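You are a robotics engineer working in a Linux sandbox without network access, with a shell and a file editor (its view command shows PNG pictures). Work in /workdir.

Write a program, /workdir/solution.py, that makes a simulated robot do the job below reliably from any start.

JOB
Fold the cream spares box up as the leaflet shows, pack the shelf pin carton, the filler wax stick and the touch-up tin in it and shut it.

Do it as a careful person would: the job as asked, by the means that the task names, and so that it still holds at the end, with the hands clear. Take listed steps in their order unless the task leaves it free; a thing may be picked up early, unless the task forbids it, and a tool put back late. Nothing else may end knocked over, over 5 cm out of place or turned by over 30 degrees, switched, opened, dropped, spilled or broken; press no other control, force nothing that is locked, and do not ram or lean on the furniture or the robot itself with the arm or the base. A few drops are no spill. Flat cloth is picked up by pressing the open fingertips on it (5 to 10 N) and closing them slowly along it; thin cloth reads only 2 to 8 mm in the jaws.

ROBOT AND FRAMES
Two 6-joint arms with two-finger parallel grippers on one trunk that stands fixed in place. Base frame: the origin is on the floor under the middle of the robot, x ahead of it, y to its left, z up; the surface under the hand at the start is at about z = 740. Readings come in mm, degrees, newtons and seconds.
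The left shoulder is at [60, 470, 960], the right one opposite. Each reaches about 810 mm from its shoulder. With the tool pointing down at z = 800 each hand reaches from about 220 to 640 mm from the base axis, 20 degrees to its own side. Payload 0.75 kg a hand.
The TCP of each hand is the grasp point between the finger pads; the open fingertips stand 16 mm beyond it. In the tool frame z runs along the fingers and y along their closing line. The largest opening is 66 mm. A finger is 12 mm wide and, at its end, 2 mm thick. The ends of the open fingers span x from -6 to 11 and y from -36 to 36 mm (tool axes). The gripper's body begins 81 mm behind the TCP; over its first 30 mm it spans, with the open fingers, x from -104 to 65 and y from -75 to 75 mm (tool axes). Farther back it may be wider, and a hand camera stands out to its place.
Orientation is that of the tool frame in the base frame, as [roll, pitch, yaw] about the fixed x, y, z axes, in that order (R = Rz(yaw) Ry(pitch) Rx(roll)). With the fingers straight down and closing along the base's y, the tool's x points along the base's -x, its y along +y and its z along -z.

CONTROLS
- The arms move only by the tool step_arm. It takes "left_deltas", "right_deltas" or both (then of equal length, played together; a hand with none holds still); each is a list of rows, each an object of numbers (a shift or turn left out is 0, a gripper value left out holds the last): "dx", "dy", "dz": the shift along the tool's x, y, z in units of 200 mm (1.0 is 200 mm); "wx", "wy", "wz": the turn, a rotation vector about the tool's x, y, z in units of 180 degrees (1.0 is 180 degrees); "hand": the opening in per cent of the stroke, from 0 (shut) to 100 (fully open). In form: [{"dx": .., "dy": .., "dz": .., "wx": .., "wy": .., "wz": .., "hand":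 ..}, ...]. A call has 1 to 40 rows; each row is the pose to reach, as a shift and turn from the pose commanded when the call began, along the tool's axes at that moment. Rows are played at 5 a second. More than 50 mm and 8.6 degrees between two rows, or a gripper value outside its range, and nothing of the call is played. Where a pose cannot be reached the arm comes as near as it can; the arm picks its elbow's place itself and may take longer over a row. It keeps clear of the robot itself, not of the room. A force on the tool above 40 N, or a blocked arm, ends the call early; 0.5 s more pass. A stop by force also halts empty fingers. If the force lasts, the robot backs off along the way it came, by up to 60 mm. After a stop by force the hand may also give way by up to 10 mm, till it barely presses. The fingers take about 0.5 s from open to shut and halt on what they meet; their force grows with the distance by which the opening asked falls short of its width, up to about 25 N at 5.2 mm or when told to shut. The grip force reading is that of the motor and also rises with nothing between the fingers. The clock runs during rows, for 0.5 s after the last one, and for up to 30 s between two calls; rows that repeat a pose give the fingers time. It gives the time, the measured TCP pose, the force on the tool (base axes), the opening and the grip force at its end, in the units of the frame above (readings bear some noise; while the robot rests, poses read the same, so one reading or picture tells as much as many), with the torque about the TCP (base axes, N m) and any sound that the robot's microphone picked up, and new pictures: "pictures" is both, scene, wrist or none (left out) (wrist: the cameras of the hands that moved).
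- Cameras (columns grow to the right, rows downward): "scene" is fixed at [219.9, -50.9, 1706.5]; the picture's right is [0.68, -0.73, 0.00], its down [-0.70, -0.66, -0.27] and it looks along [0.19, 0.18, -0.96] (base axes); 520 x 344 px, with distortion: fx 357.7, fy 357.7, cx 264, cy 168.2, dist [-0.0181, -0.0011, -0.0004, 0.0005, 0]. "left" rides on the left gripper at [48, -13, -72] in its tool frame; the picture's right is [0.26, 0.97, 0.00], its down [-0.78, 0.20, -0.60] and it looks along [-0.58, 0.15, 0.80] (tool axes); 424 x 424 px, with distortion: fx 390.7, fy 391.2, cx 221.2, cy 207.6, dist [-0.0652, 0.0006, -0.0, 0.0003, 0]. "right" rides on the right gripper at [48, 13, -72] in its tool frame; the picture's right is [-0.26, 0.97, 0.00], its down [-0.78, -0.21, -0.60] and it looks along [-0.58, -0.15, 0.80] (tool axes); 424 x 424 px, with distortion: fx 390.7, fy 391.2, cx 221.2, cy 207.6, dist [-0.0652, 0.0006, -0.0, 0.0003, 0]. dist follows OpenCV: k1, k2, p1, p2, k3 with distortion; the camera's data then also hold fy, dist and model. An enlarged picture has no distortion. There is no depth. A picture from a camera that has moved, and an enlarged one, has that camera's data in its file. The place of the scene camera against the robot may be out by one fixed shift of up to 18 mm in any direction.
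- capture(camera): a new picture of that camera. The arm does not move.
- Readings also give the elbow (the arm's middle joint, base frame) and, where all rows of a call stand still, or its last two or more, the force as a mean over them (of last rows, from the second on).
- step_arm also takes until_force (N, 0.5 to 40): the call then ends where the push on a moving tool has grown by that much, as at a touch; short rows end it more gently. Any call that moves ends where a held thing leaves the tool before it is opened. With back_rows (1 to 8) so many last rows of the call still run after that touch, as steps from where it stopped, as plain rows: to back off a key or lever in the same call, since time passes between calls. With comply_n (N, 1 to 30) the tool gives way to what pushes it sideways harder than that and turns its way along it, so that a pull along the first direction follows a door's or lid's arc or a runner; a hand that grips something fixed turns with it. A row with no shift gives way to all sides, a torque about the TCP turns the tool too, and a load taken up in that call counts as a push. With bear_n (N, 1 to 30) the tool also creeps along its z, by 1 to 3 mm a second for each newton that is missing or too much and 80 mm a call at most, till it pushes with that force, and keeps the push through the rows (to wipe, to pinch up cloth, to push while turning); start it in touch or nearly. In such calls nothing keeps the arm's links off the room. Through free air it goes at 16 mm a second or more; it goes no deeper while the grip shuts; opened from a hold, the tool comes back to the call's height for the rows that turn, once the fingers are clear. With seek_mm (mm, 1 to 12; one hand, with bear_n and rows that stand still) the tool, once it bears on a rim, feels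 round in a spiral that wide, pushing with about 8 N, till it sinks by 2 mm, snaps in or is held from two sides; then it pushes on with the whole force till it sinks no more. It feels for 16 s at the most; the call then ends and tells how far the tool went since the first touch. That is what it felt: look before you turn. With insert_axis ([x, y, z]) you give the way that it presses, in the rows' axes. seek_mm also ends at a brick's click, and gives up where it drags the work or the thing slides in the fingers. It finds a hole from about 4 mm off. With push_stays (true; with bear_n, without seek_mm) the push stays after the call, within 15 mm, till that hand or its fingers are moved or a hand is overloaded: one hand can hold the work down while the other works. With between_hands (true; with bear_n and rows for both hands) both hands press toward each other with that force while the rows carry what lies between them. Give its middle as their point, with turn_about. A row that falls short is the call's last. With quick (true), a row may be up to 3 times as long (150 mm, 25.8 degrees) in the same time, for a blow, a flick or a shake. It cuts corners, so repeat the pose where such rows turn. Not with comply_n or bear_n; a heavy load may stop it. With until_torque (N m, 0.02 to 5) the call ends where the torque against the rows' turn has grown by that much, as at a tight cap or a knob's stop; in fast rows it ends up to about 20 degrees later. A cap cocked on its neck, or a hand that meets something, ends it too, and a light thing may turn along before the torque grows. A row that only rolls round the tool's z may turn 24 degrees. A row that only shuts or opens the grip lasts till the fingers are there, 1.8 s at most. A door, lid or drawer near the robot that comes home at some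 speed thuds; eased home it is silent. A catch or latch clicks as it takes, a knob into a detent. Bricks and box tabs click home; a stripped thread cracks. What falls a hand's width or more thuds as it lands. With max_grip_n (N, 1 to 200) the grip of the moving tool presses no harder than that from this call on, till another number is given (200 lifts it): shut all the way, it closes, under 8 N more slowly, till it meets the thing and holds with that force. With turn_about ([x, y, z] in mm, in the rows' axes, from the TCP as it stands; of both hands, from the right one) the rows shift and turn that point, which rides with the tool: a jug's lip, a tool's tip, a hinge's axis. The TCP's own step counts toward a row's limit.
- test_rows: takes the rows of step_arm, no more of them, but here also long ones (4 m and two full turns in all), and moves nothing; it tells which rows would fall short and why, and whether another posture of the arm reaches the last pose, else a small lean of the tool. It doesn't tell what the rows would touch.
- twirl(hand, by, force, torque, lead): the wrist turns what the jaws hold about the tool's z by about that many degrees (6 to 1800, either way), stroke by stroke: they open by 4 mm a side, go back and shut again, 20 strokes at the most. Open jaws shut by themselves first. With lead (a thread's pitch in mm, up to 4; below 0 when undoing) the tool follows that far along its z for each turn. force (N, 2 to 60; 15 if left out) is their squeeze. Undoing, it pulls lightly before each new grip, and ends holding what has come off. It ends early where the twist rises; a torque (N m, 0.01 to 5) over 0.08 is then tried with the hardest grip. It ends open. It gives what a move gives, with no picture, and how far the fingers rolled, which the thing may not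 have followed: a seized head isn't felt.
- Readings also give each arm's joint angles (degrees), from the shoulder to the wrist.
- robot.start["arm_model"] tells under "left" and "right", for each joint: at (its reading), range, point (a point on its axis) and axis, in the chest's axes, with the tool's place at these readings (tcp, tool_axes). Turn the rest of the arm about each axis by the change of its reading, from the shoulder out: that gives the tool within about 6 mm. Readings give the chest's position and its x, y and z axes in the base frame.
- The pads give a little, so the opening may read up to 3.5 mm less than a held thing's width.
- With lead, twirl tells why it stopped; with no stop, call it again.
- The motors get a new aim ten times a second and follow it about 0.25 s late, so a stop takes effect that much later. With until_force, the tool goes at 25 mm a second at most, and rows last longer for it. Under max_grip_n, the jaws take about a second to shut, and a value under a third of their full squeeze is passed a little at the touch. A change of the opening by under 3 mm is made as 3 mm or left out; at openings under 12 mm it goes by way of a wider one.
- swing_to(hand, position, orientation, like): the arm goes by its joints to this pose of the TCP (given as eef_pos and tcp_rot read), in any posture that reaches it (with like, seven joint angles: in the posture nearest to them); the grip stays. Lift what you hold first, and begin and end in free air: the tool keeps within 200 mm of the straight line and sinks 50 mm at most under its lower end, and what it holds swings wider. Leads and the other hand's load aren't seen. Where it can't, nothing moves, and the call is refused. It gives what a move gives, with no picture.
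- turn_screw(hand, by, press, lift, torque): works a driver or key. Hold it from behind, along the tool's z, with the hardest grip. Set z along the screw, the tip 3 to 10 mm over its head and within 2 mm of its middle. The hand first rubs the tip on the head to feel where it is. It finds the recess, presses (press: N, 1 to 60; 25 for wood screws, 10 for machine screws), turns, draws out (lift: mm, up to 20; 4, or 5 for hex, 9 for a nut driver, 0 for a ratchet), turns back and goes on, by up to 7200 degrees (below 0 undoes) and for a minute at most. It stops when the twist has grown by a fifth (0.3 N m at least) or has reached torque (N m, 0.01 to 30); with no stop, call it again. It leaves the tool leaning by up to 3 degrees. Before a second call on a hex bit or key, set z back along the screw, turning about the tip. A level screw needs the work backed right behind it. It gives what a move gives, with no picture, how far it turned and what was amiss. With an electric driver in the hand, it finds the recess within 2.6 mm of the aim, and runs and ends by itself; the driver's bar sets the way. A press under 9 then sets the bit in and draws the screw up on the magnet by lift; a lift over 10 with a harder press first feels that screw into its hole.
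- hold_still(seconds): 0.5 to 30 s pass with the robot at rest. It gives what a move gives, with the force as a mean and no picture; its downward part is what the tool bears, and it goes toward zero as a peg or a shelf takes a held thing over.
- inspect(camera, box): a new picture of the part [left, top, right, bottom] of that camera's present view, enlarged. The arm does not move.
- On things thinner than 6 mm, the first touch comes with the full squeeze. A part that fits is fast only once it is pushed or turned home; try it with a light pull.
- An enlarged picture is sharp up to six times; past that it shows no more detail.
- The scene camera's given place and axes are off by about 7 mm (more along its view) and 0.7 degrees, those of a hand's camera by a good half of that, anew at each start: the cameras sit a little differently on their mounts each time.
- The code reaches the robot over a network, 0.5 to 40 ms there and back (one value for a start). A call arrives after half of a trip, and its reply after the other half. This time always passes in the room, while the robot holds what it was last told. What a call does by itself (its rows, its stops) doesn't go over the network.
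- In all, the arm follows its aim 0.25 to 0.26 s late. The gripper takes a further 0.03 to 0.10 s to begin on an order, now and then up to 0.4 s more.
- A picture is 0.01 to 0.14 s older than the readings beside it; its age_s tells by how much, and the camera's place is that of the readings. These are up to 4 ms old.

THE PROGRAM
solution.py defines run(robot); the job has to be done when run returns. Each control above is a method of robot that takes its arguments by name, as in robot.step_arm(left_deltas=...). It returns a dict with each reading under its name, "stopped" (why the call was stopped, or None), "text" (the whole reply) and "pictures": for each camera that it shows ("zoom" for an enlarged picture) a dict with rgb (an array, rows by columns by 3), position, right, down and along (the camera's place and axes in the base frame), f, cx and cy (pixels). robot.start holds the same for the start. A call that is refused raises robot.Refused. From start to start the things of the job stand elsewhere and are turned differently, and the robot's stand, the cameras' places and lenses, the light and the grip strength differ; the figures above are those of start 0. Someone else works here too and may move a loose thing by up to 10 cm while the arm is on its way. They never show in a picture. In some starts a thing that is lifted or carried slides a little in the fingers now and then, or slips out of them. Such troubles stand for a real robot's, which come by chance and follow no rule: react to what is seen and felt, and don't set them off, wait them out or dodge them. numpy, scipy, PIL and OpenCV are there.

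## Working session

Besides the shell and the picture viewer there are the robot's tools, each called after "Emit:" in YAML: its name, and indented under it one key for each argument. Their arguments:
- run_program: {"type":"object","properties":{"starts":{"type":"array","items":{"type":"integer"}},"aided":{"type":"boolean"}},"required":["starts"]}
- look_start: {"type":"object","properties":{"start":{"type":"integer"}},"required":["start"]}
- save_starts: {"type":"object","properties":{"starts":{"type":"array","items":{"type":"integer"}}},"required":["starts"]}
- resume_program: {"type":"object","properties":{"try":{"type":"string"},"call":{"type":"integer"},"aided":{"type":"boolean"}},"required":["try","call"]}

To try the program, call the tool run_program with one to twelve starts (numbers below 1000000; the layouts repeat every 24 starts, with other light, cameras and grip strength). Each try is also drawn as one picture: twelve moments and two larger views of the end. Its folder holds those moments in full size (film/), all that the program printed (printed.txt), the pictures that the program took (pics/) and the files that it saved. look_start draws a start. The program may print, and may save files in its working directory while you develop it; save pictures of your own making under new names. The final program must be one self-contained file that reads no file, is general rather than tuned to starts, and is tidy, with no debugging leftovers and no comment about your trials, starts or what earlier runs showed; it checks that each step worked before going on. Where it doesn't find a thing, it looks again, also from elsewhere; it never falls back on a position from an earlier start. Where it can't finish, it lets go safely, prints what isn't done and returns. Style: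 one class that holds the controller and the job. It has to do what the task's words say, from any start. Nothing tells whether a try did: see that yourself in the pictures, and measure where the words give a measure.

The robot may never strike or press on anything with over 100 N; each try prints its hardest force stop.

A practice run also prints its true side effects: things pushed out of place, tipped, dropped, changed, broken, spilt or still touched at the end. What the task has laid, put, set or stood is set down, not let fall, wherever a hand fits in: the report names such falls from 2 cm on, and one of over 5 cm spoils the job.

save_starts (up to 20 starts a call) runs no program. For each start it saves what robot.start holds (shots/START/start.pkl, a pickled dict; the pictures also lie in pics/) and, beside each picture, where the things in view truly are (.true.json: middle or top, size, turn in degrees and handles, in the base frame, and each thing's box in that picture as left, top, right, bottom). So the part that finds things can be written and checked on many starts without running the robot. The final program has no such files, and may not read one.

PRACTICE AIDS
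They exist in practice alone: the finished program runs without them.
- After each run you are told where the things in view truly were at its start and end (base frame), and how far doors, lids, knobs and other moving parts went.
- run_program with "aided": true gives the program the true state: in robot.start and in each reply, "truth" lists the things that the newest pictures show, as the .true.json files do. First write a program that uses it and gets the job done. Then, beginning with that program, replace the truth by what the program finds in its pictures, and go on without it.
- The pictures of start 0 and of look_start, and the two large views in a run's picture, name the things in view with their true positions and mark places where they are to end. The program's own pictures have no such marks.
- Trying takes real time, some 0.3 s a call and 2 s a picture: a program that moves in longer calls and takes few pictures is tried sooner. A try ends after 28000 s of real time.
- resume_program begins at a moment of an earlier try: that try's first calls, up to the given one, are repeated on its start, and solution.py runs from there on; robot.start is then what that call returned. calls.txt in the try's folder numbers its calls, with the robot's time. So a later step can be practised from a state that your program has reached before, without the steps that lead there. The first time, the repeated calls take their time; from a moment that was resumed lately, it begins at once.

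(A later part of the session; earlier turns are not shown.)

Emit:
run_program:
  starts: [72001,72002,72003,72004,72005,72006,72007,72008,72009,72010,72022,72023]

```text
start 72001: the program ran to its end; ended at 1408 s after 957 calls; force stops 0; side effects: none; picture: runs/107_start72001/film.png
truly, at the start (base frame, mm): cream spares box middle [375.0, 33.0, 741.0], turned -123.0 degrees; shelf pin carton middle [594.0, 129.0, 749.0], turned 63.0 degrees; cream spares box inside top [379.0, 31.0, 743.0], turned -123.0 degrees; filler wax stick middle [305.0, 233.0, 748.0], turned 97.0 degrees; touch-up tin middle [497.0, -361.0, 750.0], turned 95.0 degrees; cream spares box left front ear middle [368.0, 173.0, 741.0], turned to -0.0 degrees (shut 90.0, open 0.0); cream spares box left outer wall middle [443.0, 136.0, 741.0], turned to -0.0 degrees (shut 90.0, open 0.0); cream spares box left wall top middle [462.0, 165.0, 741.0], turned to 0.0 degrees (shut 90.0, open 0.0); cream spares box left inner wall middle [480.0, 193.0, 741.0], turned to 0.0 degrees (shut 90.0, open 0.0); cream spares box front wall middle [305.0, 79.0, 741.0], turned to 0.0 degrees (shut 90.0, open 0.0); cream spares box left back ear middle [507.0, 82.0, 741.0], turned to 0.0 degrees (shut 90.0, open 0.0); cream spares box back wall middle [446.0, -14.0, 741.0], turned to -0.0 degrees (shut 90.0, open 0.0); cream spares box right wall top middle [289.0, -99.0, 741.0], turned to 0.0 degrees (shut 90.0, open 0.0); cream spares box right outer wall middle [307.0, -71.0, 741.0], turned to -0.0 degrees (shut 90.0, open 0.0); cream spares box right inner wall middle [271.0, -127.0, 741.0], turned to 0.0 degrees (shut 90.0, open 0.0); cream spares box left lid wing middle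 [573.0, 28.0, 741.0], turned to 0.0 degrees (shut 90.0, open 0.0)
truly, at the end (base frame, mm): cream spares box middle [346.0, 3.0, 741.0], turned -94.0 degrees; cream spares box left wall top middle [353.0, 93.0, 803.0], turned to 86.6 degrees (shut 90.0, open 0.0); cream spares box right wall top middle [339.0, -87.0, 803.0], turned to 87.6 degrees (shut 90.0, open 0.0); cream spares box left outer wall middle [353.0, 96.0, 772.0], turned to 89.6 degrees (shut 90.0, open 0.0); cream spares box left front ear middle [322.0, 95.0, 771.0], turned to 89.5 degrees (shut 90.0, open 0.0); cream spares box left inner wall middle [353.0, 89.0, 773.0], turned to 92.7 degrees (shut 90.0, open 0.0); cream spares box left lid wing middle [353.0, 84.0, 778.0], turned to 92.1 degrees (shut 90.0, open 0.0); cream spares box right outer wall middle [339.0, -91.0, 772.0], turned to 89.6 degrees (shut 90.0, open 0.0); cream spares box right inner wall middle [340.0, -83.0, 773.0], turned to 91.8 degrees (shut 90.0, open 0.0); cream spares box right lid wing middle [341.0, -78.0, 778.0], turned to 92.1 degrees (shut 90.0, open 0.0); cream spares box right front ear middle [309.0, -85.0, 771.0], turned to 90.0 degrees (shut 90.0, open 0.0); cream spares box lid middle [347.0, 3.0, 800.0], turned to 91.5 degrees (shut 90.0, open 0.0); cream spares box front wall middle [292.0, 7.0, 772.0], turned to 89.3 degrees (shut 90.0, open 0.0); cream spares box tuck flap middle [295.0, 7.0, 771.0], turned to 88.1 degrees (shut 90.0, open 0.0); cream spares box back wall middle [399.0, -1.0, 772.0], turned to 91.1 degrees (shut 90.0, open 0.0)
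truly, parts that move: cream spares box left front ear turns from 90 (shut) to 0 (open) degrees: -0 at the start, -27.9 to 168 on the way, 89.5 at the end; cream spares box left outer wall turns from 90 (shut) to 0 (open) degrees: -0 at the start, -0 to 91 on the way, 89.6 at the end; cream spares box left wall top turns from 90 (shut) to 0 (open) degrees: 0 at the start, 0 to 97.1 on the way, 86.6 at the end; cream spares box left inner wall turns from 90 (shut) to 0 (open) degrees: 0 at the start, 0 to 107.6 on the way, 92.7 at the end; cream spares box front wall turns from 90 (shut) to 0 (open) degrees: 0 at the start, 0 to 146.8 on the way, 89.3 at the end; cream spares box left back ear turns from 90 (shut) to 0 (open) degrees: 0 at the start, 0 to 172 on the way, 89.5 at the end; cream spares box back wall turns from 90 (shut) to 0 (open) degrees: -0 at the start, -0 to 91.1 on the way, 91.1 at the end; cream spares box right wall top turns from 90 (shut) to 0 (open) degrees: 0 at the start, 0 to 98.1 on the way, 87.6 at the end
The box is folded, packed and shut.

start 72002: the program ran to its end; ended at 1527 s after 1067 calls; force stops 0; side effects: none; picture: runs/107_start72002/film.png
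truly, at the start (base frame, mm): cream spares box middle [359.0, -124.0, 741.0], turned -93.0 degrees; shelf pin carton middle [512.0, 173.0, 749.0], turned -159.0 degrees; cream spares box inside top [363.0, -124.0, 743.0], turned -93.0 degrees; filler wax stick middle [387.0, 208.0, 748.0], turned 42.0 degrees; touch-up tin middle [410.0, -448.0, 750.0], turned -55.0 degrees; cream spares box left inner wall middle [369.0, 67.0, 741.0], turned to 0.0 degrees (shut 90.0, open 0.0); cream spares box left wall top middle [367.0, 34.0, 741.0], turned to 0.0 degrees (shut 90.0, open 0.0); cream spares box left outer wall middle [365.0, 0.0, 741.0], turned to -0.0 degrees (shut 90.0, open 0.0); cream spares box left front ear middle [282.0, -6.0, 741.0], turned to -0.0 degrees (shut 90.0, open 0.0); cream spares box left back ear middle [448.0, -15.0, 741.0], turned to 0.0 degrees (shut 90.0, open 0.0); cream spares box right outer wall middle [352.0, -248.0, 741.0], turned to -0.0 degrees (shut 90.0, open 0.0); cream spares box right wall top middle [351.0, -282.0, 741.0], turned to 0.0 degrees (shut 90.0, open 0.0); cream spares box right front ear middle [270.0, -233.0, 741.0], turned to -0.0 degrees (shut 90.0, open 0.0); cream spares box right inner wall middle [349.0, -315.0, 741.0], turned to 0.0 degrees (shut 90.0, open 0.0); cream spares box right back ear middle [436.0, -242.0, 741.0], turned to 0.0 degrees (shut 90.0, open 0.0); cream spares box front wall middle [275.0, -120.0, 741.0], turned to 0.0 degrees (shut 90.0, open 0.0)
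truly, at the end (base frame, mm): cream spares box middle [340.0, -9.0, 742.0], turned -89.0 degrees; cream spares box right wall top middle [341.0, -99.0, 802.0], turned to 94.9 degrees (shut 90.0, open 0.0); cream spares box left wall top middle [339.0, 81.0, 803.0], turned to 87.4 degrees (shut 90.0, open 0.0); cream spares box right outer wall middle [341.0, -103.0, 772.0], turned to 89.6 degrees (shut 90.0, open 0.0); cream spares box right inner wall middle [341.0, -96.0, 772.0], turned to 85.3 degrees (shut 90.0, open 0.0); cream spares box right lid wing middle [342.0, -91.0, 778.0], turned to 91.4 degrees (shut 90.0, open 0.0); cream spares box left outer wall middle [339.0, 84.0, 772.0], turned to 89.5 degrees (shut 90.0, open 0.0); cream spares box left inner wall middle [339.0, 77.0, 773.0], turned to 91.9 degrees (shut 90.0, open 0.0); cream spares box left lid wing middle [340.0, 72.0, 778.0], turned to 91.6 degrees (shut 90.0, open 0.0); cream spares box lid middle [340.0, -9.0, 800.0], turned to 91.5 degrees (shut 90.0, open 0.0); cream spares box back wall middle [393.0, -9.0, 772.0], turned to 91.1 degrees (shut 90.0, open 0.0); cream spares box tuck flap middle [289.0, -10.0, 771.0], turned to 88.1 degrees (shut 90.0, open 0.0); cream spares box front wall middle [286.0, -10.0, 772.0], turned to 89.3 degrees (shut 90.0, open 0.0)
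truly, parts that move: cream spares box left inner wall turns from 90 (shut) to 0 (open) degrees: 0 at the start, 0 to 109.9 on the way, 91.9 at the end; cream spares box left wall top turns from 90 (shut) to 0 (open) degrees: 0 at the start, 0 to 97.9 on the way, 87.4 at the end; cream spares box left outer wall turns from 90 (shut) to 0 (open) degrees: -0 at the start, -0.1 to 90.9 on the way, 89.5 at the end; cream spares box left front ear turns from 90 (shut) to 0 (open) degrees: -0 at the start, -23.4 to 165.8 on the way, 89.5 at the end; cream spares box left back ear turns from 90 (shut) to 0 (open) degrees: 0 at the start, 0 to 172 on the way, 89.5 at the end; cream spares box right outer wall turns from 90 (shut) to 0 (open) degrees: -0 at the start, -0 to 90.5 on the way, 89.6 at the end; cream spares box right wall top turns from 90 (shut) to 0 (open) degrees: 0 at the start, 0 to 98.9 on the way, 94.9 at the end; cream spares box right front ear turns from 90 (shut) to 0 (open) degrees: -0 at the start, -23.4 to 164.8 on the way, 89.5 at the end
Trouble while trying to lock the right side: the box does not look as it should
Trouble while trying to pack the filler wax stick: the thing slipped out of the fingers
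The box is folded, packed and shut.

start 72003: the program ran to its end; ended at 1380 s after 930 calls; force stops 0; side effects: none; picture: runs/107_start72003/film.png
truly, at the start (base frame, mm): cream spares box middle [297.0, -77.0, 741.0], turned -63.0 degrees; shelf pin carton middle [399.0, 189.0, 749.0], turned 141.0 degrees; cream spares box inside top [300.0, -75.0, 743.0], turned -63.0 degrees; filler wax stick middle [425.0, 324.0, 748.0], turned 144.0 degrees; touch-up tin middle [286.0, -371.0, 750.0], turned -156.0 degrees; cream spares box right outer wall middle [353.0, -187.0, 741.0], turned to -0.0 degrees (shut 90.0, open 0.0); cream spares box right wall top middle [368.0, -217.0, 741.0], turned to 0.0 degrees (shut 90.0, open 0.0); cream spares box right front ear middle [274.0, -216.0, 741.0], turned to -0.0 degrees (shut 90.0, open 0.0); cream spares box left back ear middle [319.0, 62.0, 741.0], turned to 0.0 degrees (shut 90.0, open 0.0); cream spares box right back ear middle [422.0, -140.0, 741.0], turned to 0.0 degrees (shut 90.0, open 0.0); cream spares box left lid wing middle [399.0, 92.0, 741.0], turned to 0.0 degrees (shut 90.0, open 0.0); cream spares box front wall middle [222.0, -115.0, 741.0], turned to 0.0 degrees (shut 90.0, open 0.0); cream spares box back wall middle [372.0, -38.0, 741.0], turned to -0.0 degrees (shut 90.0, open 0.0); cream spares box right inner wall middle [383.0, -247.0, 741.0], turned to 0.0 degrees (shut 90.0, open 0.0); cream spares box left wall top middle [225.0, 64.0, 741.0], turned to 0.0 degrees (shut 90.0, open 0.0); cream spares box left outer wall middle [240.0, 34.0, 741.0], turned to -0.0 degrees (shut 90.0, open 0.0)
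truly, at the end (base frame, mm): cream spares box middle [353.0, 3.0, 742.0], turned -93.0 degrees; cream spares box left wall top middle [358.0, 93.0, 803.0], turned to 87.4 degrees (shut 90.0, open 0.0); cream spares box right wall top middle [348.0, -87.0, 802.0], turned to 94.9 degrees (shut 90.0, open 0.0); cream spares box left outer wall middle [358.0, 96.0, 772.0], turned to 89.6 degrees (shut 90.0, open 0.0); cream spares box left inner wall middle [357.0, 89.0, 773.0], turned to 92.0 degrees (shut 90.0, open 0.0); cream spares box left lid wing middle [358.0, 84.0, 778.0], turned to 90.8 degrees (shut 90.0, open 0.0); cream spares box right outer wall middle [348.0, -91.0, 772.0], turned to 89.6 degrees (shut 90.0, open 0.0); cream spares box right inner wall middle [348.0, -84.0, 772.0], turned to 85.5 degrees (shut 90.0, open 0.0); cream spares box right lid wing middle [350.0, -79.0, 778.0], turned to 91.3 degrees (shut 90.0, open 0.0); cream spares box lid middle [353.0, 3.0, 800.0], turned to 91.5 degrees (shut 90.0, open 0.0); cream spares box back wall middle [406.0, 0.0, 772.0], turned to 91.1 degrees (shut 90.0, open 0.0); cream spares box front wall middle [299.0, 6.0, 772.0], turned to 89.4 degrees (shut 90.0, open 0.0); cream spares box tuck flap middle [302.0, 6.0, 771.0], turned to 88.1 degrees (shut 90.0, open 0.0)
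truly, parts that move: cream spares box right outer wall turns from 90 (shut) to 0 (open) degrees: -0 at the start, -0 to 90.5 on the way, 89.6 at the end; cream spares box right wall top turns from 90 (shut) to 0 (open) degrees: 0 at the start, -0.1 to 98 on the way, 94.9 at the end; cream spares box right front ear turns from 90 (shut) to 0 (open) degrees: -0 at the start, -27.8 to 162.9 on the way, 89.6 at the end; cream spares box left back ear turns from 90 (shut) to 0 (open) degrees: 0 at the start, 0 to 172 on the way, 89.5 at the end; cream spares box right back ear turns from 90 (shut) to 0 (open) degrees: 0 at the start, 0 to 172 on the way, 89.9 at the end; cream spares box left lid wing turns from 90 (shut) to 0 (open) degrees: 0 at the start, 0 to 157.6 on the way, 90.8 at the end; cream spares box front wall turns from 90 (shut) to 0 (open) degrees: 0 at the start, 0 to 146.4 on the way, 89.4 at the end; cream spares box back wall turns from 90 (shut) to 0 (open) degrees: -0 at the start, -0 to 91.1 on the way, 91.1 at the end
The box is folded, packed and shut.

start 72004: the program ran to its end; ended at 1383 s after 935 calls; force stops 0; side effects: none; picture: runs/107_start72004/film.png
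truly, at the start (base frame, mm): cream spares box middle [348.0, -81.0, 741.0], turned -79.0 degrees; shelf pin carton middle [372.0, 204.0, 749.0], turned 113.0 degrees; cream spares box inside top [352.0, -80.0, 743.0], turned -79.0 degrees; filler wax stick middle [564.0, 163.0, 748.0], turned -163.0 degrees; touch-up tin middle [463.0, -315.0, 750.0], turned 54.0 degrees; cream spares box front wall middle [265.0, -96.0, 741.0], turned to 0.0 degrees (shut 90.0, open 0.0); cream spares box right outer wall middle [371.0, -202.0, 741.0], turned to -0.0 degrees (shut 90.0, open 0.0); cream spares box right front ear middle [287.0, -208.0, 741.0], turned to -0.0 degrees (shut 90.0, open 0.0); cream spares box right wall top middle [377.0, -236.0, 741.0], turned to 0.0 degrees (shut 90.0, open 0.0); cream spares box back wall middle [431.0, -65.0, 741.0], turned to -0.0 degrees (shut 90.0, open 0.0); cream spares box right back ear middle [451.0, -177.0, 741.0], turned to 0.0 degrees (shut 90.0, open 0.0); cream spares box right inner wall middle [383.0, -268.0, 741.0], turned to 0.0 degrees (shut 90.0, open 0.0); cream spares box left front ear middle [245.0, 16.0, 741.0], turned to -0.0 degrees (shut 90.0, open 0.0); cream spares box left outer wall middle [325.0, 41.0, 741.0], turned to -0.0 degrees (shut 90.0, open 0.0); cream spares box left inner wall middle [312.0, 107.0, 741.0], turned to 0.0 degrees (shut 90.0, open 0.0); cream spares box left wall top middle [318.0, 74.0, 741.0], turned to 0.0 degrees (shut 90.0, open 0.0)
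truly, at the end (base frame, mm): cream spares box middle [342.0, 6.0, 741.0], turned -92.0 degrees; cream spares box left wall top middle [346.0, 96.0, 803.0], turned to 87.7 degrees (shut 90.0, open 0.0); cream spares box right wall top middle [339.0, -84.0, 802.0], turned to 90.6 degrees (shut 90.0, open 0.0); cream spares box left outer wall middle [346.0, 100.0, 772.0], turned to 89.6 degrees (shut 90.0, open 0.0); cream spares box left inner wall middle [346.0, 93.0, 773.0], turned to 91.6 degrees (shut 90.0, open 0.0); cream spares box left lid wing middle [346.0, 88.0, 778.0], turned to 91.7 degrees (shut 90.0, open 0.0); cream spares box left front ear middle [315.0, 98.0, 771.0], turned to 89.5 degrees (shut 90.0, open 0.0); cream spares box right outer wall middle [338.0, -87.0, 772.0], turned to 89.6 degrees (shut 90.0, open 0.0); cream spares box right inner wall middle [339.0, -80.0, 772.0], turned to 88.7 degrees (shut 90.0, open 0.0); cream spares box right lid wing middle [340.0, -75.0, 778.0], turned to 92.2 degrees (shut 90.0, open 0.0); cream spares box right front ear middle [308.0, -82.0, 771.0], turned to 90.0 degrees (shut 90.0, open 0.0); cream spares box lid middle [343.0, 6.0, 800.0], turned to 91.5 degrees (shut 90.0, open 0.0); cream spares box back wall middle [395.0, 4.0, 772.0], turned to 91.1 degrees (shut 90.0, open 0.0); cream spares box front wall middle [288.0, 8.0, 772.0], turned to 89.3 degrees (shut 90.0, open 0.0); cream spares box tuck flap middle [291.0, 8.0, 771.0], turned to 88.1 degrees (shut 90.0, open 0.0)
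truly, parts that move: cream spares box front wall turns from 90 (shut) to 0 (open) degrees: 0 at the start, 0 to 145.4 on the way, 89.3 at the end; cream spares box right outer wall turns from 90 (shut) to 0 (open) degrees: -0 at the start, -0 to 90.5 on the way, 89.6 at the end; cream spares box right front ear turns from 90 (shut) to 0 (open) degrees: -0 at the start, -25.1 to 163.3 on the way, 90 at the end; cream spares box right wall top turns from 90 (shut) to 0 (open) degrees: 0 at the start, -0.1 to 98.1 on the way, 90.6 at the end; cream spares box back wall turns from 90 (shut) to 0 (open) degrees: -0 at the start, -0 to 91.1 on the way, 91.1 at the end; cream spares box right back ear turns from 90 (shut) to 0 (open) degrees: 0 at the start, 0 to 172 on the way, 90 at the end; cream spares box right inner wall turns from 90 (shut) to 0 (open) degrees: 0 at the start, 0 to 108.2 on the way, 88.7 at the end; cream spares box left front ear turns from 90 (shut) to 0 (open) degrees: -0 at the start, -25.1 to 168.2 on the way, 89.5 at the end
The box is folded, packed and shut.

start 72005: the program ran to its end; ended at 1390 s after 959 calls; force stops 0; side effects: none; picture: runs/107_start72005/film.png
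truly, at the start (base frame, mm): cream spares box middle [311.0, 2.0, 741.0], turned -81.0 degrees; shelf pin carton middle [371.0, 314.0, 749.0], turned -5.0 degrees; cream spares box inside top [315.0, 3.0, 743.0], turned -81.0 degrees; filler wax stick middle [212.0, 380.0, 748.0], turned 9.0 degrees; cream spares box front wall middle [228.0, -10.0, 741.0], turned to 0.0 degrees (shut 90.0, open 0.0); cream spares box right front ear middle [246.0, -122.0, 741.0], turned to -0.0 degrees (shut 90.0, open 0.0); cream spares box right outer wall middle [330.0, -120.0, 741.0], turned to -0.0 degrees (shut 90.0, open 0.0); cream spares box right wall top middle [335.0, -154.0, 741.0], turned to 0.0 degrees (shut 90.0, open 0.0); cream spares box back wall middle [395.0, 15.0, 741.0], turned to -0.0 degrees (shut 90.0, open 0.0); cream spares box left inner wall middle [282.0, 191.0, 741.0], turned to 0.0 degrees (shut 90.0, open 0.0); cream spares box right back ear middle [410.0, -97.0, 741.0], turned to 0.0 degrees (shut 90.0, open 0.0); cream spares box left wall top middle [287.0, 159.0, 741.0], turned to 0.0 degrees (shut 90.0, open 0.0); cream spares box right inner wall middle [340.0, -186.0, 741.0], turned to 0.0 degrees (shut 90.0, open 0.0); cream spares box left front ear middle [212.0, 102.0, 741.0], turned to -0.0 degrees (shut 90.0, open 0.0); cream spares box left outer wall middle [292.0, 125.0, 741.0], turned to -0.0 degrees (shut 90.0, open 0.0); cream spares box left back ear middle [376.0, 127.0, 741.0], turned to 0.0 degrees (shut 90.0, open 0.0)
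truly, at the end (base frame, mm): cream spares box left wall top middle [349.0, 89.0, 803.0], turned to 86.9 degrees (shut 90.0, open 0.0); cream spares box right wall top middle [342.0, -91.0, 802.0], turned to 94.9 degrees (shut 90.0, open 0.0); cream spares box left outer wall middle [349.0, 92.0, 772.0], turned to 89.6 degrees (shut 90.0, open 0.0); cream spares box left inner wall middle [349.0, 85.0, 773.0], turned to 92.4 degrees (shut 90.0, open 0.0); cream spares box right outer wall middle [342.0, -94.0, 772.0], turned to 89.6 degrees (shut 90.0, open 0.0); cream spares box left lid wing middle [350.0, 80.0, 778.0], turned to 91.9 degrees (shut 90.0, open 0.0); cream spares box right inner wall middle [342.0, -88.0, 772.0], turned to 85.4 degrees (shut 90.0, open 0.0); cream spares box right lid wing middle [343.0, -82.0, 778.0], turned to 93.6 degrees (shut 90.0, open 0.0); cream spares box lid middle [346.0, -1.0, 800.0], turned to 91.5 degrees (shut 90.0, open 0.0); cream spares box back wall middle [399.0, -3.0, 772.0], turned to 91.1 degrees (shut 90.0, open 0.0); cream spares box tuck flap middle [294.0, 1.0, 771.0], turned to 88.1 degrees (shut 90.0, open 0.0); cream spares box front wall middle [291.0, 1.0, 772.0], turned to 89.3 degrees (shut 90.0, open 0.0)
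truly, parts that move: cream spares box front wall turns from 90 (shut) to 0 (open) degrees: 0 at the start, 0 to 146 on the way, 89.3 at the end; cream spares box right front ear turns from 90 (shut) to 0 (open) degrees: -0 at the start, -26.6 to 165.7 on the way, 89.5 at the end; cream spares box right outer wall turns from 90 (shut) to 0 (open) degrees: -0 at the start, -0 to 90.4 on the way, 89.6 at the end; cream spares box right wall top turns from 90 (shut) to 0 (open) degrees: 0 at the start, 0 to 98.5 on the way, 94.9 at the end; cream spares box back wall turns from 90 (shut) to 0 (open) degrees: -0 at the start, -0 to 91.1 on the way, 91.1 at the end; cream spares box left inner wall turns from 90 (shut) to 0 (open) degrees: 0 at the start, 0 to 109.4 on the way, 92.4 at the end; cream spares box right back ear turns from 90 (shut) to 0 (open) degrees: 0 at the start, 0 to 172 on the way, 89.8 at the end; cream spares box left wall top turns from 90 (shut) to 0 (open) degrees: 0 at the start, 0 to 92.4 on the way, 86.9 at the end
Trouble while trying to pack the shelf pin carton: the thing slipped out of the fingers
Trouble while trying to pack the filler wax stick: the thing slipped out of the fingers
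The box is folded, packed and shut.

start 72006: the program ran to its end; ended at 1306 s after 885 calls; force stops 0; side effects: none; picture: runs/107_start72006/film.png
truly, at the start (base frame, mm): cream spares box middle [297.0, -8.0, 741.0], turned -99.0 degrees; shelf pin carton middle [319.0, 308.0, 749.0], turned 29.0 degrees; cream spares box inside top [301.0, -8.0, 743.0], turned -99.0 degrees; filler wax stick middle [430.0, 270.0, 748.0], turned -95.0 degrees; touch-up tin middle [326.0, -322.0, 750.0], turned 165.0 degrees; cream spares box right back ear middle [362.0, -133.0, 741.0], turned to 0.0 degrees (shut 90.0, open 0.0); cream spares box right outer wall middle [278.0, -130.0, 741.0], turned to -0.0 degrees (shut 90.0, open 0.0); cream spares box right wall top middle [273.0, -164.0, 741.0], turned to 0.0 degrees (shut 90.0, open 0.0); cream spares box right inner wall middle [268.0, -197.0, 741.0], turned to 0.0 degrees (shut 90.0, open 0.0); cream spares box right lid wing middle [447.0, -136.0, 741.0], turned to 0.0 degrees (shut 90.0, open 0.0); cream spares box back wall middle [381.0, -20.0, 741.0], turned to -0.0 degrees (shut 90.0, open 0.0); cream spares box left inner wall middle [325.0, 181.0, 741.0], turned to 0.0 degrees (shut 90.0, open 0.0); cream spares box right front ear middle [198.0, -108.0, 741.0], turned to -0.0 degrees (shut 90.0, open 0.0); cream spares box left wall top middle [320.0, 148.0, 741.0], turned to 0.0 degrees (shut 90.0, open 0.0); cream spares box lid middle [463.0, -33.0, 741.0], turned to -0.0 degrees (shut 90.0, open 0.0); cream spares box front wall middle [214.0, 5.0, 741.0], turned to 0.0 degrees (shut 90.0, open 0.0)
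truly, at the end (base frame, mm): cream spares box middle [355.0, 5.0, 741.0], turned -92.0 degrees; cream spares box left wall top middle [359.0, 95.0, 803.0], turned to 87.4 degrees (shut 90.0, open 0.0); cream spares box right wall top middle [351.0, -85.0, 803.0], turned to 90.3 degrees (shut 90.0, open 0.0); cream spares box left outer wall middle [359.0, 99.0, 772.0], turned to 89.6 degrees (shut 90.0, open 0.0); cream spares box left inner wall middle [358.0, 91.0, 773.0], turned to 91.9 degrees (shut 90.0, open 0.0); cream spares box left front ear middle [328.0, 96.0, 771.0], turned to 89.5 degrees (shut 90.0, open 0.0); cream spares box left lid wing middle [359.0, 86.0, 778.0], turned to 92.2 degrees (shut 90.0, open 0.0); cream spares box right outer wall middle [351.0, -88.0, 772.0], turned to 89.6 degrees (shut 90.0, open 0.0); cream spares box right inner wall middle [351.0, -81.0, 772.0], turned to 89.1 degrees (shut 90.0, open 0.0); cream spares box right lid wing middle [353.0, -76.0, 778.0], turned to 91.9 degrees (shut 90.0, open 0.0); cream spares box right front ear middle [321.0, -84.0, 771.0], turned to 90.0 degrees (shut 90.0, open 0.0); cream spares box lid middle [355.0, 5.0, 800.0], turned to 91.5 degrees (shut 90.0, open 0.0); cream spares box back wall middle [408.0, 3.0, 772.0], turned to 91.0 degrees (shut 90.0, open 0.0); cream spares box front wall middle [301.0, 7.0, 772.0], turned to 89.3 degrees (shut 90.0, open 0.0); cream spares box tuck flap middle [304.0, 7.0, 771.0], turned to 88.1 degrees (shut 90.0, open 0.0); leaflet middle [700.0, -102.0, 873.0], turned -93.0 degrees
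truly, parts that move: cream spares box right back ear turns from 90 (shut) to 0 (open) degrees: 0 at the start, -0.1 to 172 on the way, 90 at the end; cream spares box right outer wall turns from 90 (shut) to 0 (open) degrees: -0 at the start, -0 to 90.4 on the way, 89.6 at the end; cream spares box right wall top turns from 90 (shut) to 0 (open) degrees: 0 at the start, 0 to 98.1 on the way, 90.3 at the end; cream spares box right inner wall turns from 90 (shut) to 0 (open) degrees: 0 at the start, 0 to 108 on the way, 89.1 at the end; cream spares box right lid wing turns from 90 (shut) to 0 (open) degrees: 0 at the start, 0 to 154.8 on the way, 91.9 at the end; cream spares box back wall turns from 90 (shut) to 0 (open) degrees: -0 at the start, -0 to 91.1 on the way, 91 at the end; cream spares box left inner wall turns from 90 (shut) to 0 (open) degrees: 0 at the start, 0 to 109.9 on the way, 91.9 at the end; cream spares box right front ear turns from 90 (shut) to 0 (open) degrees: -0 at the start, -27.8 to 164.8 on the way, 90 at the end
The box is folded, packed and shut.

start 72007: the program ran to its end; ended at 1355 s after 930 calls; force stops 0; side effects: none; picture: runs/107_start72007/film.png
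truly, at the start (base frame, mm): cream spares box middle [305.0, 94.0, 741.0], turned -114.0 degrees; shelf pin carton middle [244.0, 304.0, 749.0], turned 172.0 degrees; cream spares box inside top [308.0, 92.0, 743.0], turned -114.0 degrees; filler wax stick middle [561.0, 355.0, 748.0], turned 170.0 degrees; touch-up tin middle [458.0, -213.0, 750.0], turned 154.0 degrees; cream spares box right back ear middle [335.0, -44.0, 741.0], turned to 0.0 degrees (shut 90.0, open 0.0); cream spares box right lid wing middle [416.0, -70.0, 741.0], turned to 0.0 degrees (shut 90.0, open 0.0); cream spares box back wall middle [382.0, 59.0, 741.0], turned to -0.0 degrees (shut 90.0, open 0.0); cream spares box right outer wall middle [254.0, -20.0, 741.0], turned to -0.0 degrees (shut 90.0, open 0.0); cream spares box right wall top middle [241.0, -51.0, 741.0], turned to 0.0 degrees (shut 90.0, open 0.0); cream spares box lid middle [458.0, 26.0, 741.0], turned to -0.0 degrees (shut 90.0, open 0.0); cream spares box right inner wall middle [227.0, -81.0, 741.0], turned to 0.0 degrees (shut 90.0, open 0.0); cream spares box left inner wall middle [382.0, 269.0, 741.0], turned to 0.0 degrees (shut 90.0, open 0.0); cream spares box left wall top middle [368.0, 238.0, 741.0], turned to 0.0 degrees (shut 90.0, open 0.0); cream spares box right front ear middle [183.0, 23.0, 741.0], turned to -0.0 degrees (shut 90.0, open 0.0); cream spares box tuck flap middle [530.0, -6.0, 741.0], turned to -0.0 degrees (shut 90.0, open 0.0)
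truly, at the end (base frame, mm): cream spares box middle [346.0, 1.0, 741.0], turned -92.0 degrees; cream spares box left wall top middle [349.0, 91.0, 803.0], turned to 87.0 degrees (shut 90.0, open 0.0); cream spares box right wall top middle [343.0, -89.0, 803.0], turned to 90.0 degrees (shut 90.0, open 0.0); cream spares box left outer wall middle [349.0, 95.0, 772.0], turned to 89.6 degrees (shut 90.0, open 0.0); cream spares box right outer wall middle [342.0, -92.0, 772.0], turned to 89.6 degrees (shut 90.0, open 0.0); cream spares box left inner wall middle [348.0, 87.0, 773.0], turned to 92.3 degrees (shut 90.0, open 0.0); cream spares box left lid wing middle [349.0, 82.0, 778.0], turned to 92.2 degrees (shut 90.0, open 0.0); cream spares box left front ear middle [318.0, 92.0, 771.0], turned to 89.5 degrees (shut 90.0, open 0.0); cream spares box right inner wall middle [343.0, -85.0, 773.0], turned to 89.3 degrees (shut 90.0, open 0.0); cream spares box right lid wing middle [344.0, -80.0, 778.0], turned to 91.5 degrees (shut 90.0, open 0.0); cream spares box right front ear middle [312.0, -88.0, 771.0], turned to 90.0 degrees (shut 90.0, open 0.0); cream spares box lid middle [346.0, 1.0, 800.0], turned to 91.5 degrees (shut 90.0, open 0.0); cream spares box back wall middle [399.0, -1.0, 772.0], turned to 91.0 degrees (shut 90.0, open 0.0); cream spares box tuck flap middle [294.0, 3.0, 771.0], turned to 88.1 degrees (shut 90.0, open 0.0); cream spares box front wall middle [291.0, 3.0, 772.0], turned to 89.4 degrees (shut 90.0, open 0.0)
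truly, parts that move: cream spares box right back ear turns from 90 (shut) to 0 (open) degrees: 0 at the start, -0.1 to 172 on the way, 90 at the end; cream spares box right lid wing turns from 90 (shut) to 0 (open) degrees: 0 at the start, 0 to 155.9 on the way, 91.5 at the end; cream spares box back wall turns from 90 (shut) to 0 (open) degrees: -0 at the start, -0 to 91.1 on the way, 91 at the end; cream spares box right outer wall turns from 90 (shut) to 0 (open) degrees: -0 at the start, -0 to 90.4 on the way, 89.6 at the end; cream spares box right wall top turns from 90 (shut) to 0 (open) degrees: 0 at the start, 0 to 98.3 on the way, 90 at the end; cream spares box lid turns from 90 (shut) to 0 (open) degrees: -0 at the start, -1.7 to 91.5 on the way, 91.5 at the end; cream spares box right inner wall turns from 90 (shut) to 0 (open) degrees: 0 at the start, 0 to 108.2 on the way, 89.3 at the end; cream spares box left inner wall turns from 90 (shut) to 0 (open) degrees: 0 at the start, 0 to 108.5 on the way, 92.3 at the end
The box is folded, packed and shut.

start 72008: the program ran to its end; ended at 1402 s after 957 calls; force stops 0; side effects: none; picture: runs/107_start72008/film.png
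truly, at the start (base frame, mm): cream spares box middle [316.0, 17.0, 741.0], turned -114.0 degrees; shelf pin carton middle [359.0, 287.0, 749.0], turned -52.0 degrees; cream spares box inside top [320.0, 15.0, 743.0], turned -114.0 degrees; filler wax stick middle [231.0, 305.0, 748.0], turned -169.0 degrees; touch-up tin middle [399.0, -236.0, 750.0], turned -118.0 degrees; cream spares box right back ear middle [345.0, -121.0, 741.0], turned to 0.0 degrees (shut 90.0, open 0.0); cream spares box right outer wall middle [265.0, -96.0, 741.0], turned to -0.0 degrees (shut 90.0, open 0.0); cream spares box right wall top middle [251.0, -127.0, 741.0], turned to 0.0 degrees (shut 90.0, open 0.0); cream spares box right lid wing middle [426.0, -147.0, 741.0], turned to 0.0 degrees (shut 90.0, open 0.0); cream spares box back wall middle [394.0, -18.0, 741.0], turned to -0.0 degrees (shut 90.0, open 0.0); cream spares box right inner wall middle [238.0, -157.0, 741.0], turned to 0.0 degrees (shut 90.0, open 0.0); cream spares box lid middle [469.0, -52.0, 741.0], turned to -0.0 degrees (shut 90.0, open 0.0); cream spares box right front ear middle [194.0, -52.0, 741.0], turned to -0.0 degrees (shut 90.0, open 0.0); cream spares box left front ear middle [288.0, 155.0, 741.0], turned to -0.0 degrees (shut 90.0, open 0.0); cream spares box left wall top middle [381.0, 161.0, 741.0], turned to 0.0 degrees (shut 90.0, open 0.0); cream spares box left outer wall middle [368.0, 130.0, 741.0], turned to -0.0 degrees (shut 90.0, open 0.0)
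truly, at the end (base frame, mm): cream spares box left wall top middle [351.0, 97.0, 803.0], turned to 87.3 degrees (shut 90.0, open 0.0); cream spares box right wall top middle [341.0, -83.0, 803.0], turned to 87.5 degrees (shut 90.0, open 0.0); cream spares box left outer wall middle [352.0, 100.0, 772.0], turned to 89.6 degrees (shut 90.0, open 0.0); cream spares box left inner wall middle [351.0, 93.0, 773.0], turned to 92.0 degrees (shut 90.0, open 0.0); cream spares box left lid wing middle [352.0, 88.0, 778.0], turned to 91.7 degrees (shut 90.0, open 0.0); cream spares box left front ear middle [321.0, 98.0, 771.0], turned to 89.5 degrees (shut 90.0, open 0.0); cream spares box right outer wall middle [341.0, -87.0, 772.0], turned to 89.6 degrees (shut 90.0, open 0.0); cream spares box right inner wall middle [342.0, -80.0, 773.0], turned to 91.9 degrees (shut 90.0, open 0.0); cream spares box right lid wing middle [343.0, -75.0, 778.0], turned to 91.6 degrees (shut 90.0, open 0.0); cream spares box right front ear middle [311.0, -81.0, 771.0], turned to 90.0 degrees (shut 90.0, open 0.0); cream spares box lid middle [347.0, 7.0, 800.0], turned to 91.5 degrees (shut 90.0, open 0.0); cream spares box back wall middle [400.0, 4.0, 772.0], turned to 91.1 degrees (shut 90.0, open 0.0); cream spares box front wall middle [292.0, 10.0, 772.0], turned to 89.3 degrees (shut 90.0, open 0.0); cream spares box tuck flap middle [295.0, 9.0, 771.0], turned to 88.1 degrees (shut 90.0, open 0.0); leaflet middle [697.0, 125.0, 873.0], turned -90.0 degrees
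truly, parts that move: cream spares box right back ear turns from 90 (shut) to 0 (open) degrees: 0 at the start, -0.1 to 172 on the way, 90.1 at the end; cream spares box right outer wall turns from 90 (shut) to 0 (open) degrees: -0 at the start, -0.1 to 90.5 on the way, 89.6 at the end; cream spares box right wall top turns from 90 (shut) to 0 (open) degrees: 0 at the start, 0 to 98.5 on the way, 87.5 at the end; cream spares box right lid wing turns from 90 (shut) to 0 (open) degrees: 0 at the start, 0 to 154.4 on the way, 91.6 at the end; cream spares box back wall turns from 90 (shut) to 0 (open) degrees: -0 at the start, -0 to 91.1 on the way, 91.1 at the end; cream spares box right inner wall turns from 90 (shut) to 0 (open) degrees: 0 at the start, 0 to 107.9 on the way, 91.9 at the end; cream spares box lid turns from 90 (shut) to 0 (open) degrees: -0 at the start, -1 to 91.5 on the way, 91.5 at the end; cream spares box right front ear turns from 90 (shut) to 0 (open) degrees: -0 at the start, -26.4 to 166.2 on the way, 90 at the end
The box is folded, packed and shut.

start 72009: the program ran to its end; ended at 1401 s after 968 calls; force stops 0; side effects: none; picture: runs/107_start72009/film.png
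truly, at the start (base frame, mm): cream spares box middle [229.0, 44.0, 741.0], turned -95.0 degrees; shelf pin carton middle [328.0, 294.0, 749.0], turned 118.0 degrees; cream spares box inside top [233.0, 44.0, 743.0], turned -95.0 degrees; filler wax stick middle [424.0, 280.0, 748.0], turned 172.0 degrees; touch-up tin middle [448.0, -238.0, 750.0], turned -93.0 degrees; cream spares box right lid wing middle [386.0, -76.0, 741.0], turned to 0.0 degrees (shut 90.0, open 0.0); cream spares box right back ear middle [301.0, -77.0, 741.0], turned to 0.0 degrees (shut 90.0, open 0.0); cream spares box left lid wing middle [406.0, 132.0, 741.0], turned to 0.0 degrees (shut 90.0, open 0.0); cream spares box lid middle [395.0, 28.0, 741.0], turned to -0.0 degrees (shut 90.0, open 0.0); cream spares box back wall middle [313.0, 36.0, 741.0], turned to -0.0 degrees (shut 90.0, open 0.0); cream spares box right outer wall middle [217.0, -79.0, 741.0], turned to -0.0 degrees (shut 90.0, open 0.0); cream spares box left back ear middle [322.0, 150.0, 741.0], turned to 0.0 degrees (shut 90.0, open 0.0); cream spares box right wall top middle [214.0, -113.0, 741.0], turned to 0.0 degrees (shut 90.0, open 0.0); cream spares box right inner wall middle [211.0, -146.0, 741.0], turned to 0.0 degrees (shut 90.0, open 0.0); cream spares box left inner wall middle [247.0, 234.0, 741.0], turned to 0.0 degrees (shut 90.0, open 0.0); cream spares box tuck flap middle [474.0, 21.0, 741.0], turned to -0.0 degrees (shut 90.0, open 0.0)
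truly, at the end (base frame, mm): cream spares box middle [348.0, 8.0, 741.0], turned -92.0 degrees; cream spares box left wall top middle [352.0, 98.0, 803.0], turned to 87.4 degrees (shut 90.0, open 0.0); cream spares box right wall top middle [345.0, -82.0, 803.0], turned to 87.0 degrees (shut 90.0, open 0.0); cream spares box left outer wall middle [352.0, 101.0, 772.0], turned to 89.6 degrees (shut 90.0, open 0.0); cream spares box left inner wall middle [351.0, 94.0, 773.0], turned to 91.9 degrees (shut 90.0, open 0.0); cream spares box left lid wing middle [352.0, 89.0, 778.0], turned to 92.4 degrees (shut 90.0, open 0.0); cream spares box left front ear middle [321.0, 99.0, 771.0], turned to 89.5 degrees (shut 90.0, open 0.0); cream spares box right outer wall middle [345.0, -86.0, 772.0], turned to 89.6 degrees (shut 90.0, open 0.0); cream spares box right inner wall middle [345.0, -79.0, 773.0], turned to 92.3 degrees (shut 90.0, open 0.0); cream spares box right lid wing middle [347.0, -73.0, 778.0], turned to 92.4 degrees (shut 90.0, open 0.0); cream spares box right front ear middle [315.0, -81.0, 771.0], turned to 90.0 degrees (shut 90.0, open 0.0); cream spares box lid middle [349.0, 8.0, 800.0], turned to 91.5 degrees (shut 90.0, open 0.0); cream spares box back wall middle [402.0, 6.0, 772.0], turned to 91.0 degrees (shut 90.0, open 0.0); cream spares box front wall middle [294.0, 10.0, 772.0], turned to 89.3 degrees (shut 90.0, open 0.0); cream spares box tuck flap middle [297.0, 9.0, 771.0], turned to 88.1 degrees (shut 90.0, open 0.0); leaflet middle [669.0, 110.0, 873.0], turned -81.0 degrees
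truly, parts that move: cream spares box right lid wing turns from 90 (shut) to 0 (open) degrees: 0 at the start, 0 to 155.7 on the way, 92.4 at the end; cream spares box right back ear turns from 90 (shut) to 0 (open) degrees: 0 at the start, -0.1 to 172 on the way, 90 at the end; cream spares box left lid wing turns from 90 (shut) to 0 (open) degrees: 0 at the start, 0 to 155.6 on the way, 92.4 at the end; cream spares box lid turns from 90 (shut) to 0 (open) degrees: -0 at the start, -1.4 to 91.5 on the way, 91.5 at the end; cream spares box back wall turns from 90 (shut) to 0 (open) degrees: -0 at the start, -0 to 91.1 on the way, 91 at the end; cream spares box right outer wall turns from 90 (shut) to 0 (open) degrees: -0 at the start, -0.1 to 90.4 on the way, 89.6 at the end; cream spares box left back ear turns from 90 (shut) to 0 (open) degrees: 0 at the start, 0 to 172 on the way, 89.5 at the end; cream spares box right wall top turns from 90 (shut) to 0 (open) degrees: 0 at the start, 0 to 98 on the way, 87 at the end
The box is folded, packed and shut.

start 72010: the program ran to its end; ended at 1363 s after 917 calls; force stops 0; side effects: none; picture: runs/107_start72010/film.png
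truly, at the start (base frame, mm): cream spares box middle [333.0, 141.0, 741.0], turned -110.0 degrees; shelf pin carton middle [327.0, 438.0, 749.0], turned 164.0 degrees; cream spares box inside top [337.0, 139.0, 743.0], turned -110.0 degrees; filler wax stick middle [455.0, 389.0, 748.0], turned -88.0 degrees; touch-up tin middle [431.0, -120.0, 750.0], turned -75.0 degrees; cream spares box right outer wall middle [290.0, 24.0, 741.0], turned to -0.0 degrees (shut 90.0, open 0.0); cream spares box right wall top middle [279.0, -7.0, 741.0], turned to 0.0 degrees (shut 90.0, open 0.0); cream spares box right inner wall middle [267.0, -39.0, 741.0], turned to 0.0 degrees (shut 90.0, open 0.0); cream spares box right back ear middle [372.0, 5.0, 741.0], turned to 0.0 degrees (shut 90.0, open 0.0); cream spares box right front ear middle [216.0, 63.0, 741.0], turned to -0.0 degrees (shut 90.0, open 0.0); cream spares box back wall middle [413.0, 111.0, 741.0], turned to -0.0 degrees (shut 90.0, open 0.0); cream spares box front wall middle [254.0, 170.0, 741.0], turned to 0.0 degrees (shut 90.0, open 0.0); cream spares box right lid wing middle [455.0, -15.0, 741.0], turned to 0.0 degrees (shut 90.0, open 0.0); cream spares box lid middle [490.0, 83.0, 741.0], turned to -0.0 degrees (shut 90.0, open 0.0); cream spares box left outer wall middle [376.0, 257.0, 741.0], turned to -0.0 degrees (shut 90.0, open 0.0); cream spares box left back ear middle [451.0, 219.0, 741.0], turned to 0.0 degrees (shut 90.0, open 0.0)
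truly, at the end (base frame, mm): cream spares box middle [352.0, 8.0, 741.0], turned -91.0 degrees; cream spares box left wall top middle [353.0, 98.0, 803.0], turned to 86.4 degrees (shut 90.0, open 0.0); cream spares box right wall top middle [350.0, -82.0, 803.0], turned to 87.6 degrees (shut 90.0, open 0.0); cream spares box left outer wall middle [353.0, 101.0, 772.0], turned to 89.6 degrees (shut 90.0, open 0.0); cream spares box left inner wall middle [353.0, 94.0, 773.0], turned to 92.9 degrees (shut 90.0, open 0.0); cream spares box right outer wall middle [350.0, -86.0, 772.0], turned to 89.6 degrees (shut 90.0, open 0.0); cream spares box left lid wing middle [354.0, 89.0, 778.0], turned to 92.5 degrees (shut 90.0, open 0.0); cream spares box left front ear middle [323.0, 98.0, 771.0], turned to 89.5 degrees (shut 90.0, open 0.0); cream spares box right inner wall middle [350.0, -79.0, 773.0], turned to 91.8 degrees (shut 90.0, open 0.0); cream spares box right lid wing middle [351.0, -74.0, 778.0], turned to 92.1 degrees (shut 90.0, open 0.0); cream spares box right front ear middle [319.0, -82.0, 771.0], turned to 90.0 degrees (shut 90.0, open 0.0); cream spares box lid middle [352.0, 8.0, 800.0], turned to 91.5 degrees (shut 90.0, open 0.0); cream spares box back wall middle [405.0, 7.0, 772.0], turned to 91.0 degrees (shut 90.0, open 0.0); cream spares box front wall middle [297.0, 9.0, 772.0], turned to 89.4 degrees (shut 90.0, open 0.0); cream spares box tuck flap middle [300.0, 9.0, 771.0], turned to 88.1 degrees (shut 90.0, open 0.0)
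truly, parts that move: cream spares box right outer wall turns from 90 (shut) to 0 (open) degrees: -0 at the start, -0 to 90.5 on the way, 89.6 at the end; cream spares box right wall top turns from 90 (shut) to 0 (open) degrees: 0 at the start, 0 to 98 on the way, 87.6 at the end; cream spares box right inner wall turns from 90 (shut) to 0 (open) degrees: 0 at the start, 0 to 107.4 on the way, 91.8 at the end; cream spares box right back ear turns from 90 (shut) to 0 (open) degrees: 0 at the start, 0 to 172 on the way, 90 at the end; cream spares box right front ear turns from 90 (shut) to 0 (open) degrees: -0 at the start, -27.9 to 165.6 on the way, 90 at the end; cream spares box back wall turns from 90 (shut) to 0 (open) degrees: -0 at the start, -0 to 91.1 on the way, 91 at the end; cream spares box front wall turns from 90 (shut) to 0 (open) degrees: 0 at the start, 0 to 146.6 on the way, 89.4 at the end; cream spares box right lid wing turns from 90 (shut) to 0 (open) degrees: 0 at the start, 0 to 155.6 on the way, 92.1 at the end
The box is folded, packed and shut.

start 72022: the program ran to its end; ended at 1369 s after 908 calls; force stops 0; side effects: none; picture: runs/107_start72022/film.png
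truly, at the start (base frame, mm): cream spares box middle [301.0, -66.0, 741.0], turned -113.0 degrees; shelf pin carton middle [512.0, 86.0, 749.0], turned 69.0 degrees; cream spares box inside top [305.0, -68.0, 743.0], turned -113.0 degrees; filler wax stick middle [438.0, 330.0, 748.0], turned -161.0 degrees; touch-up tin middle [255.0, -349.0, 750.0], turned -15.0 degrees; cream spares box left inner wall middle [375.0, 110.0, 741.0], turned to 0.0 degrees (shut 90.0, open 0.0); cream spares box left wall top middle [362.0, 79.0, 741.0], turned to 0.0 degrees (shut 90.0, open 0.0); cream spares box left outer wall middle [349.0, 48.0, 741.0], turned to -0.0 degrees (shut 90.0, open 0.0); cream spares box left front ear middle [269.0, 71.0, 741.0], turned to -0.0 degrees (shut 90.0, open 0.0); cream spares box left back ear middle [422.0, 6.0, 741.0], turned to 0.0 degrees (shut 90.0, open 0.0); cream spares box right back ear middle [334.0, -203.0, 741.0], turned to 0.0 degrees (shut 90.0, open 0.0); cream spares box right outer wall middle [253.0, -181.0, 741.0], turned to -0.0 degrees (shut 90.0, open 0.0); cream spares box back wall middle [379.0, -99.0, 741.0], turned to -0.0 degrees (shut 90.0, open 0.0); cream spares box right wall top middle [240.0, -212.0, 741.0], turned to 0.0 degrees (shut 90.0, open 0.0); cream spares box right lid wing middle [416.0, -228.0, 741.0], turned to 0.0 degrees (shut 90.0, open 0.0); cream spares box right inner wall middle [227.0, -243.0, 741.0], turned to 0.0 degrees (shut 90.0, open 0.0)
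truly, at the end (base frame, mm): cream spares box middle [340.0, 2.0, 741.0], turned -91.0 degrees; cream spares box left wall top middle [342.0, 92.0, 803.0], turned to 87.5 degrees (shut 90.0, open 0.0); cream spares box right wall top middle [337.0, -88.0, 803.0], turned to 88.7 degrees (shut 90.0, open 0.0); cream spares box left outer wall middle [342.0, 95.0, 772.0], turned to 89.5 degrees (shut 90.0, open 0.0); cream spares box right outer wall middle [337.0, -92.0, 772.0], turned to 89.6 degrees (shut 90.0, open 0.0); cream spares box left inner wall middle [342.0, 88.0, 773.0], turned to 91.8 degrees (shut 90.0, open 0.0); cream spares box left lid wing middle [343.0, 83.0, 778.0], turned to 91.6 degrees (shut 90.0, open 0.0); cream spares box left front ear middle [312.0, 93.0, 771.0], turned to 89.5 degrees (shut 90.0, open 0.0); cream spares box right inner wall middle [338.0, -85.0, 773.0], turned to 90.7 degrees (shut 90.0, open 0.0); cream spares box right lid wing middle [339.0, -79.0, 778.0], turned to 91.9 degrees (shut 90.0, open 0.0); cream spares box lid middle [340.0, 2.0, 800.0], turned to 91.5 degrees (shut 90.0, open 0.0); cream spares box back wall middle [393.0, 0.0, 772.0], turned to 91.0 degrees (shut 90.0, open 0.0); cream spares box tuck flap middle [288.0, 3.0, 771.0], turned to 88.1 degrees (shut 90.0, open 0.0); cream spares box front wall middle [285.0, 3.0, 772.0], turned to 89.4 degrees (shut 90.0, open 0.0)
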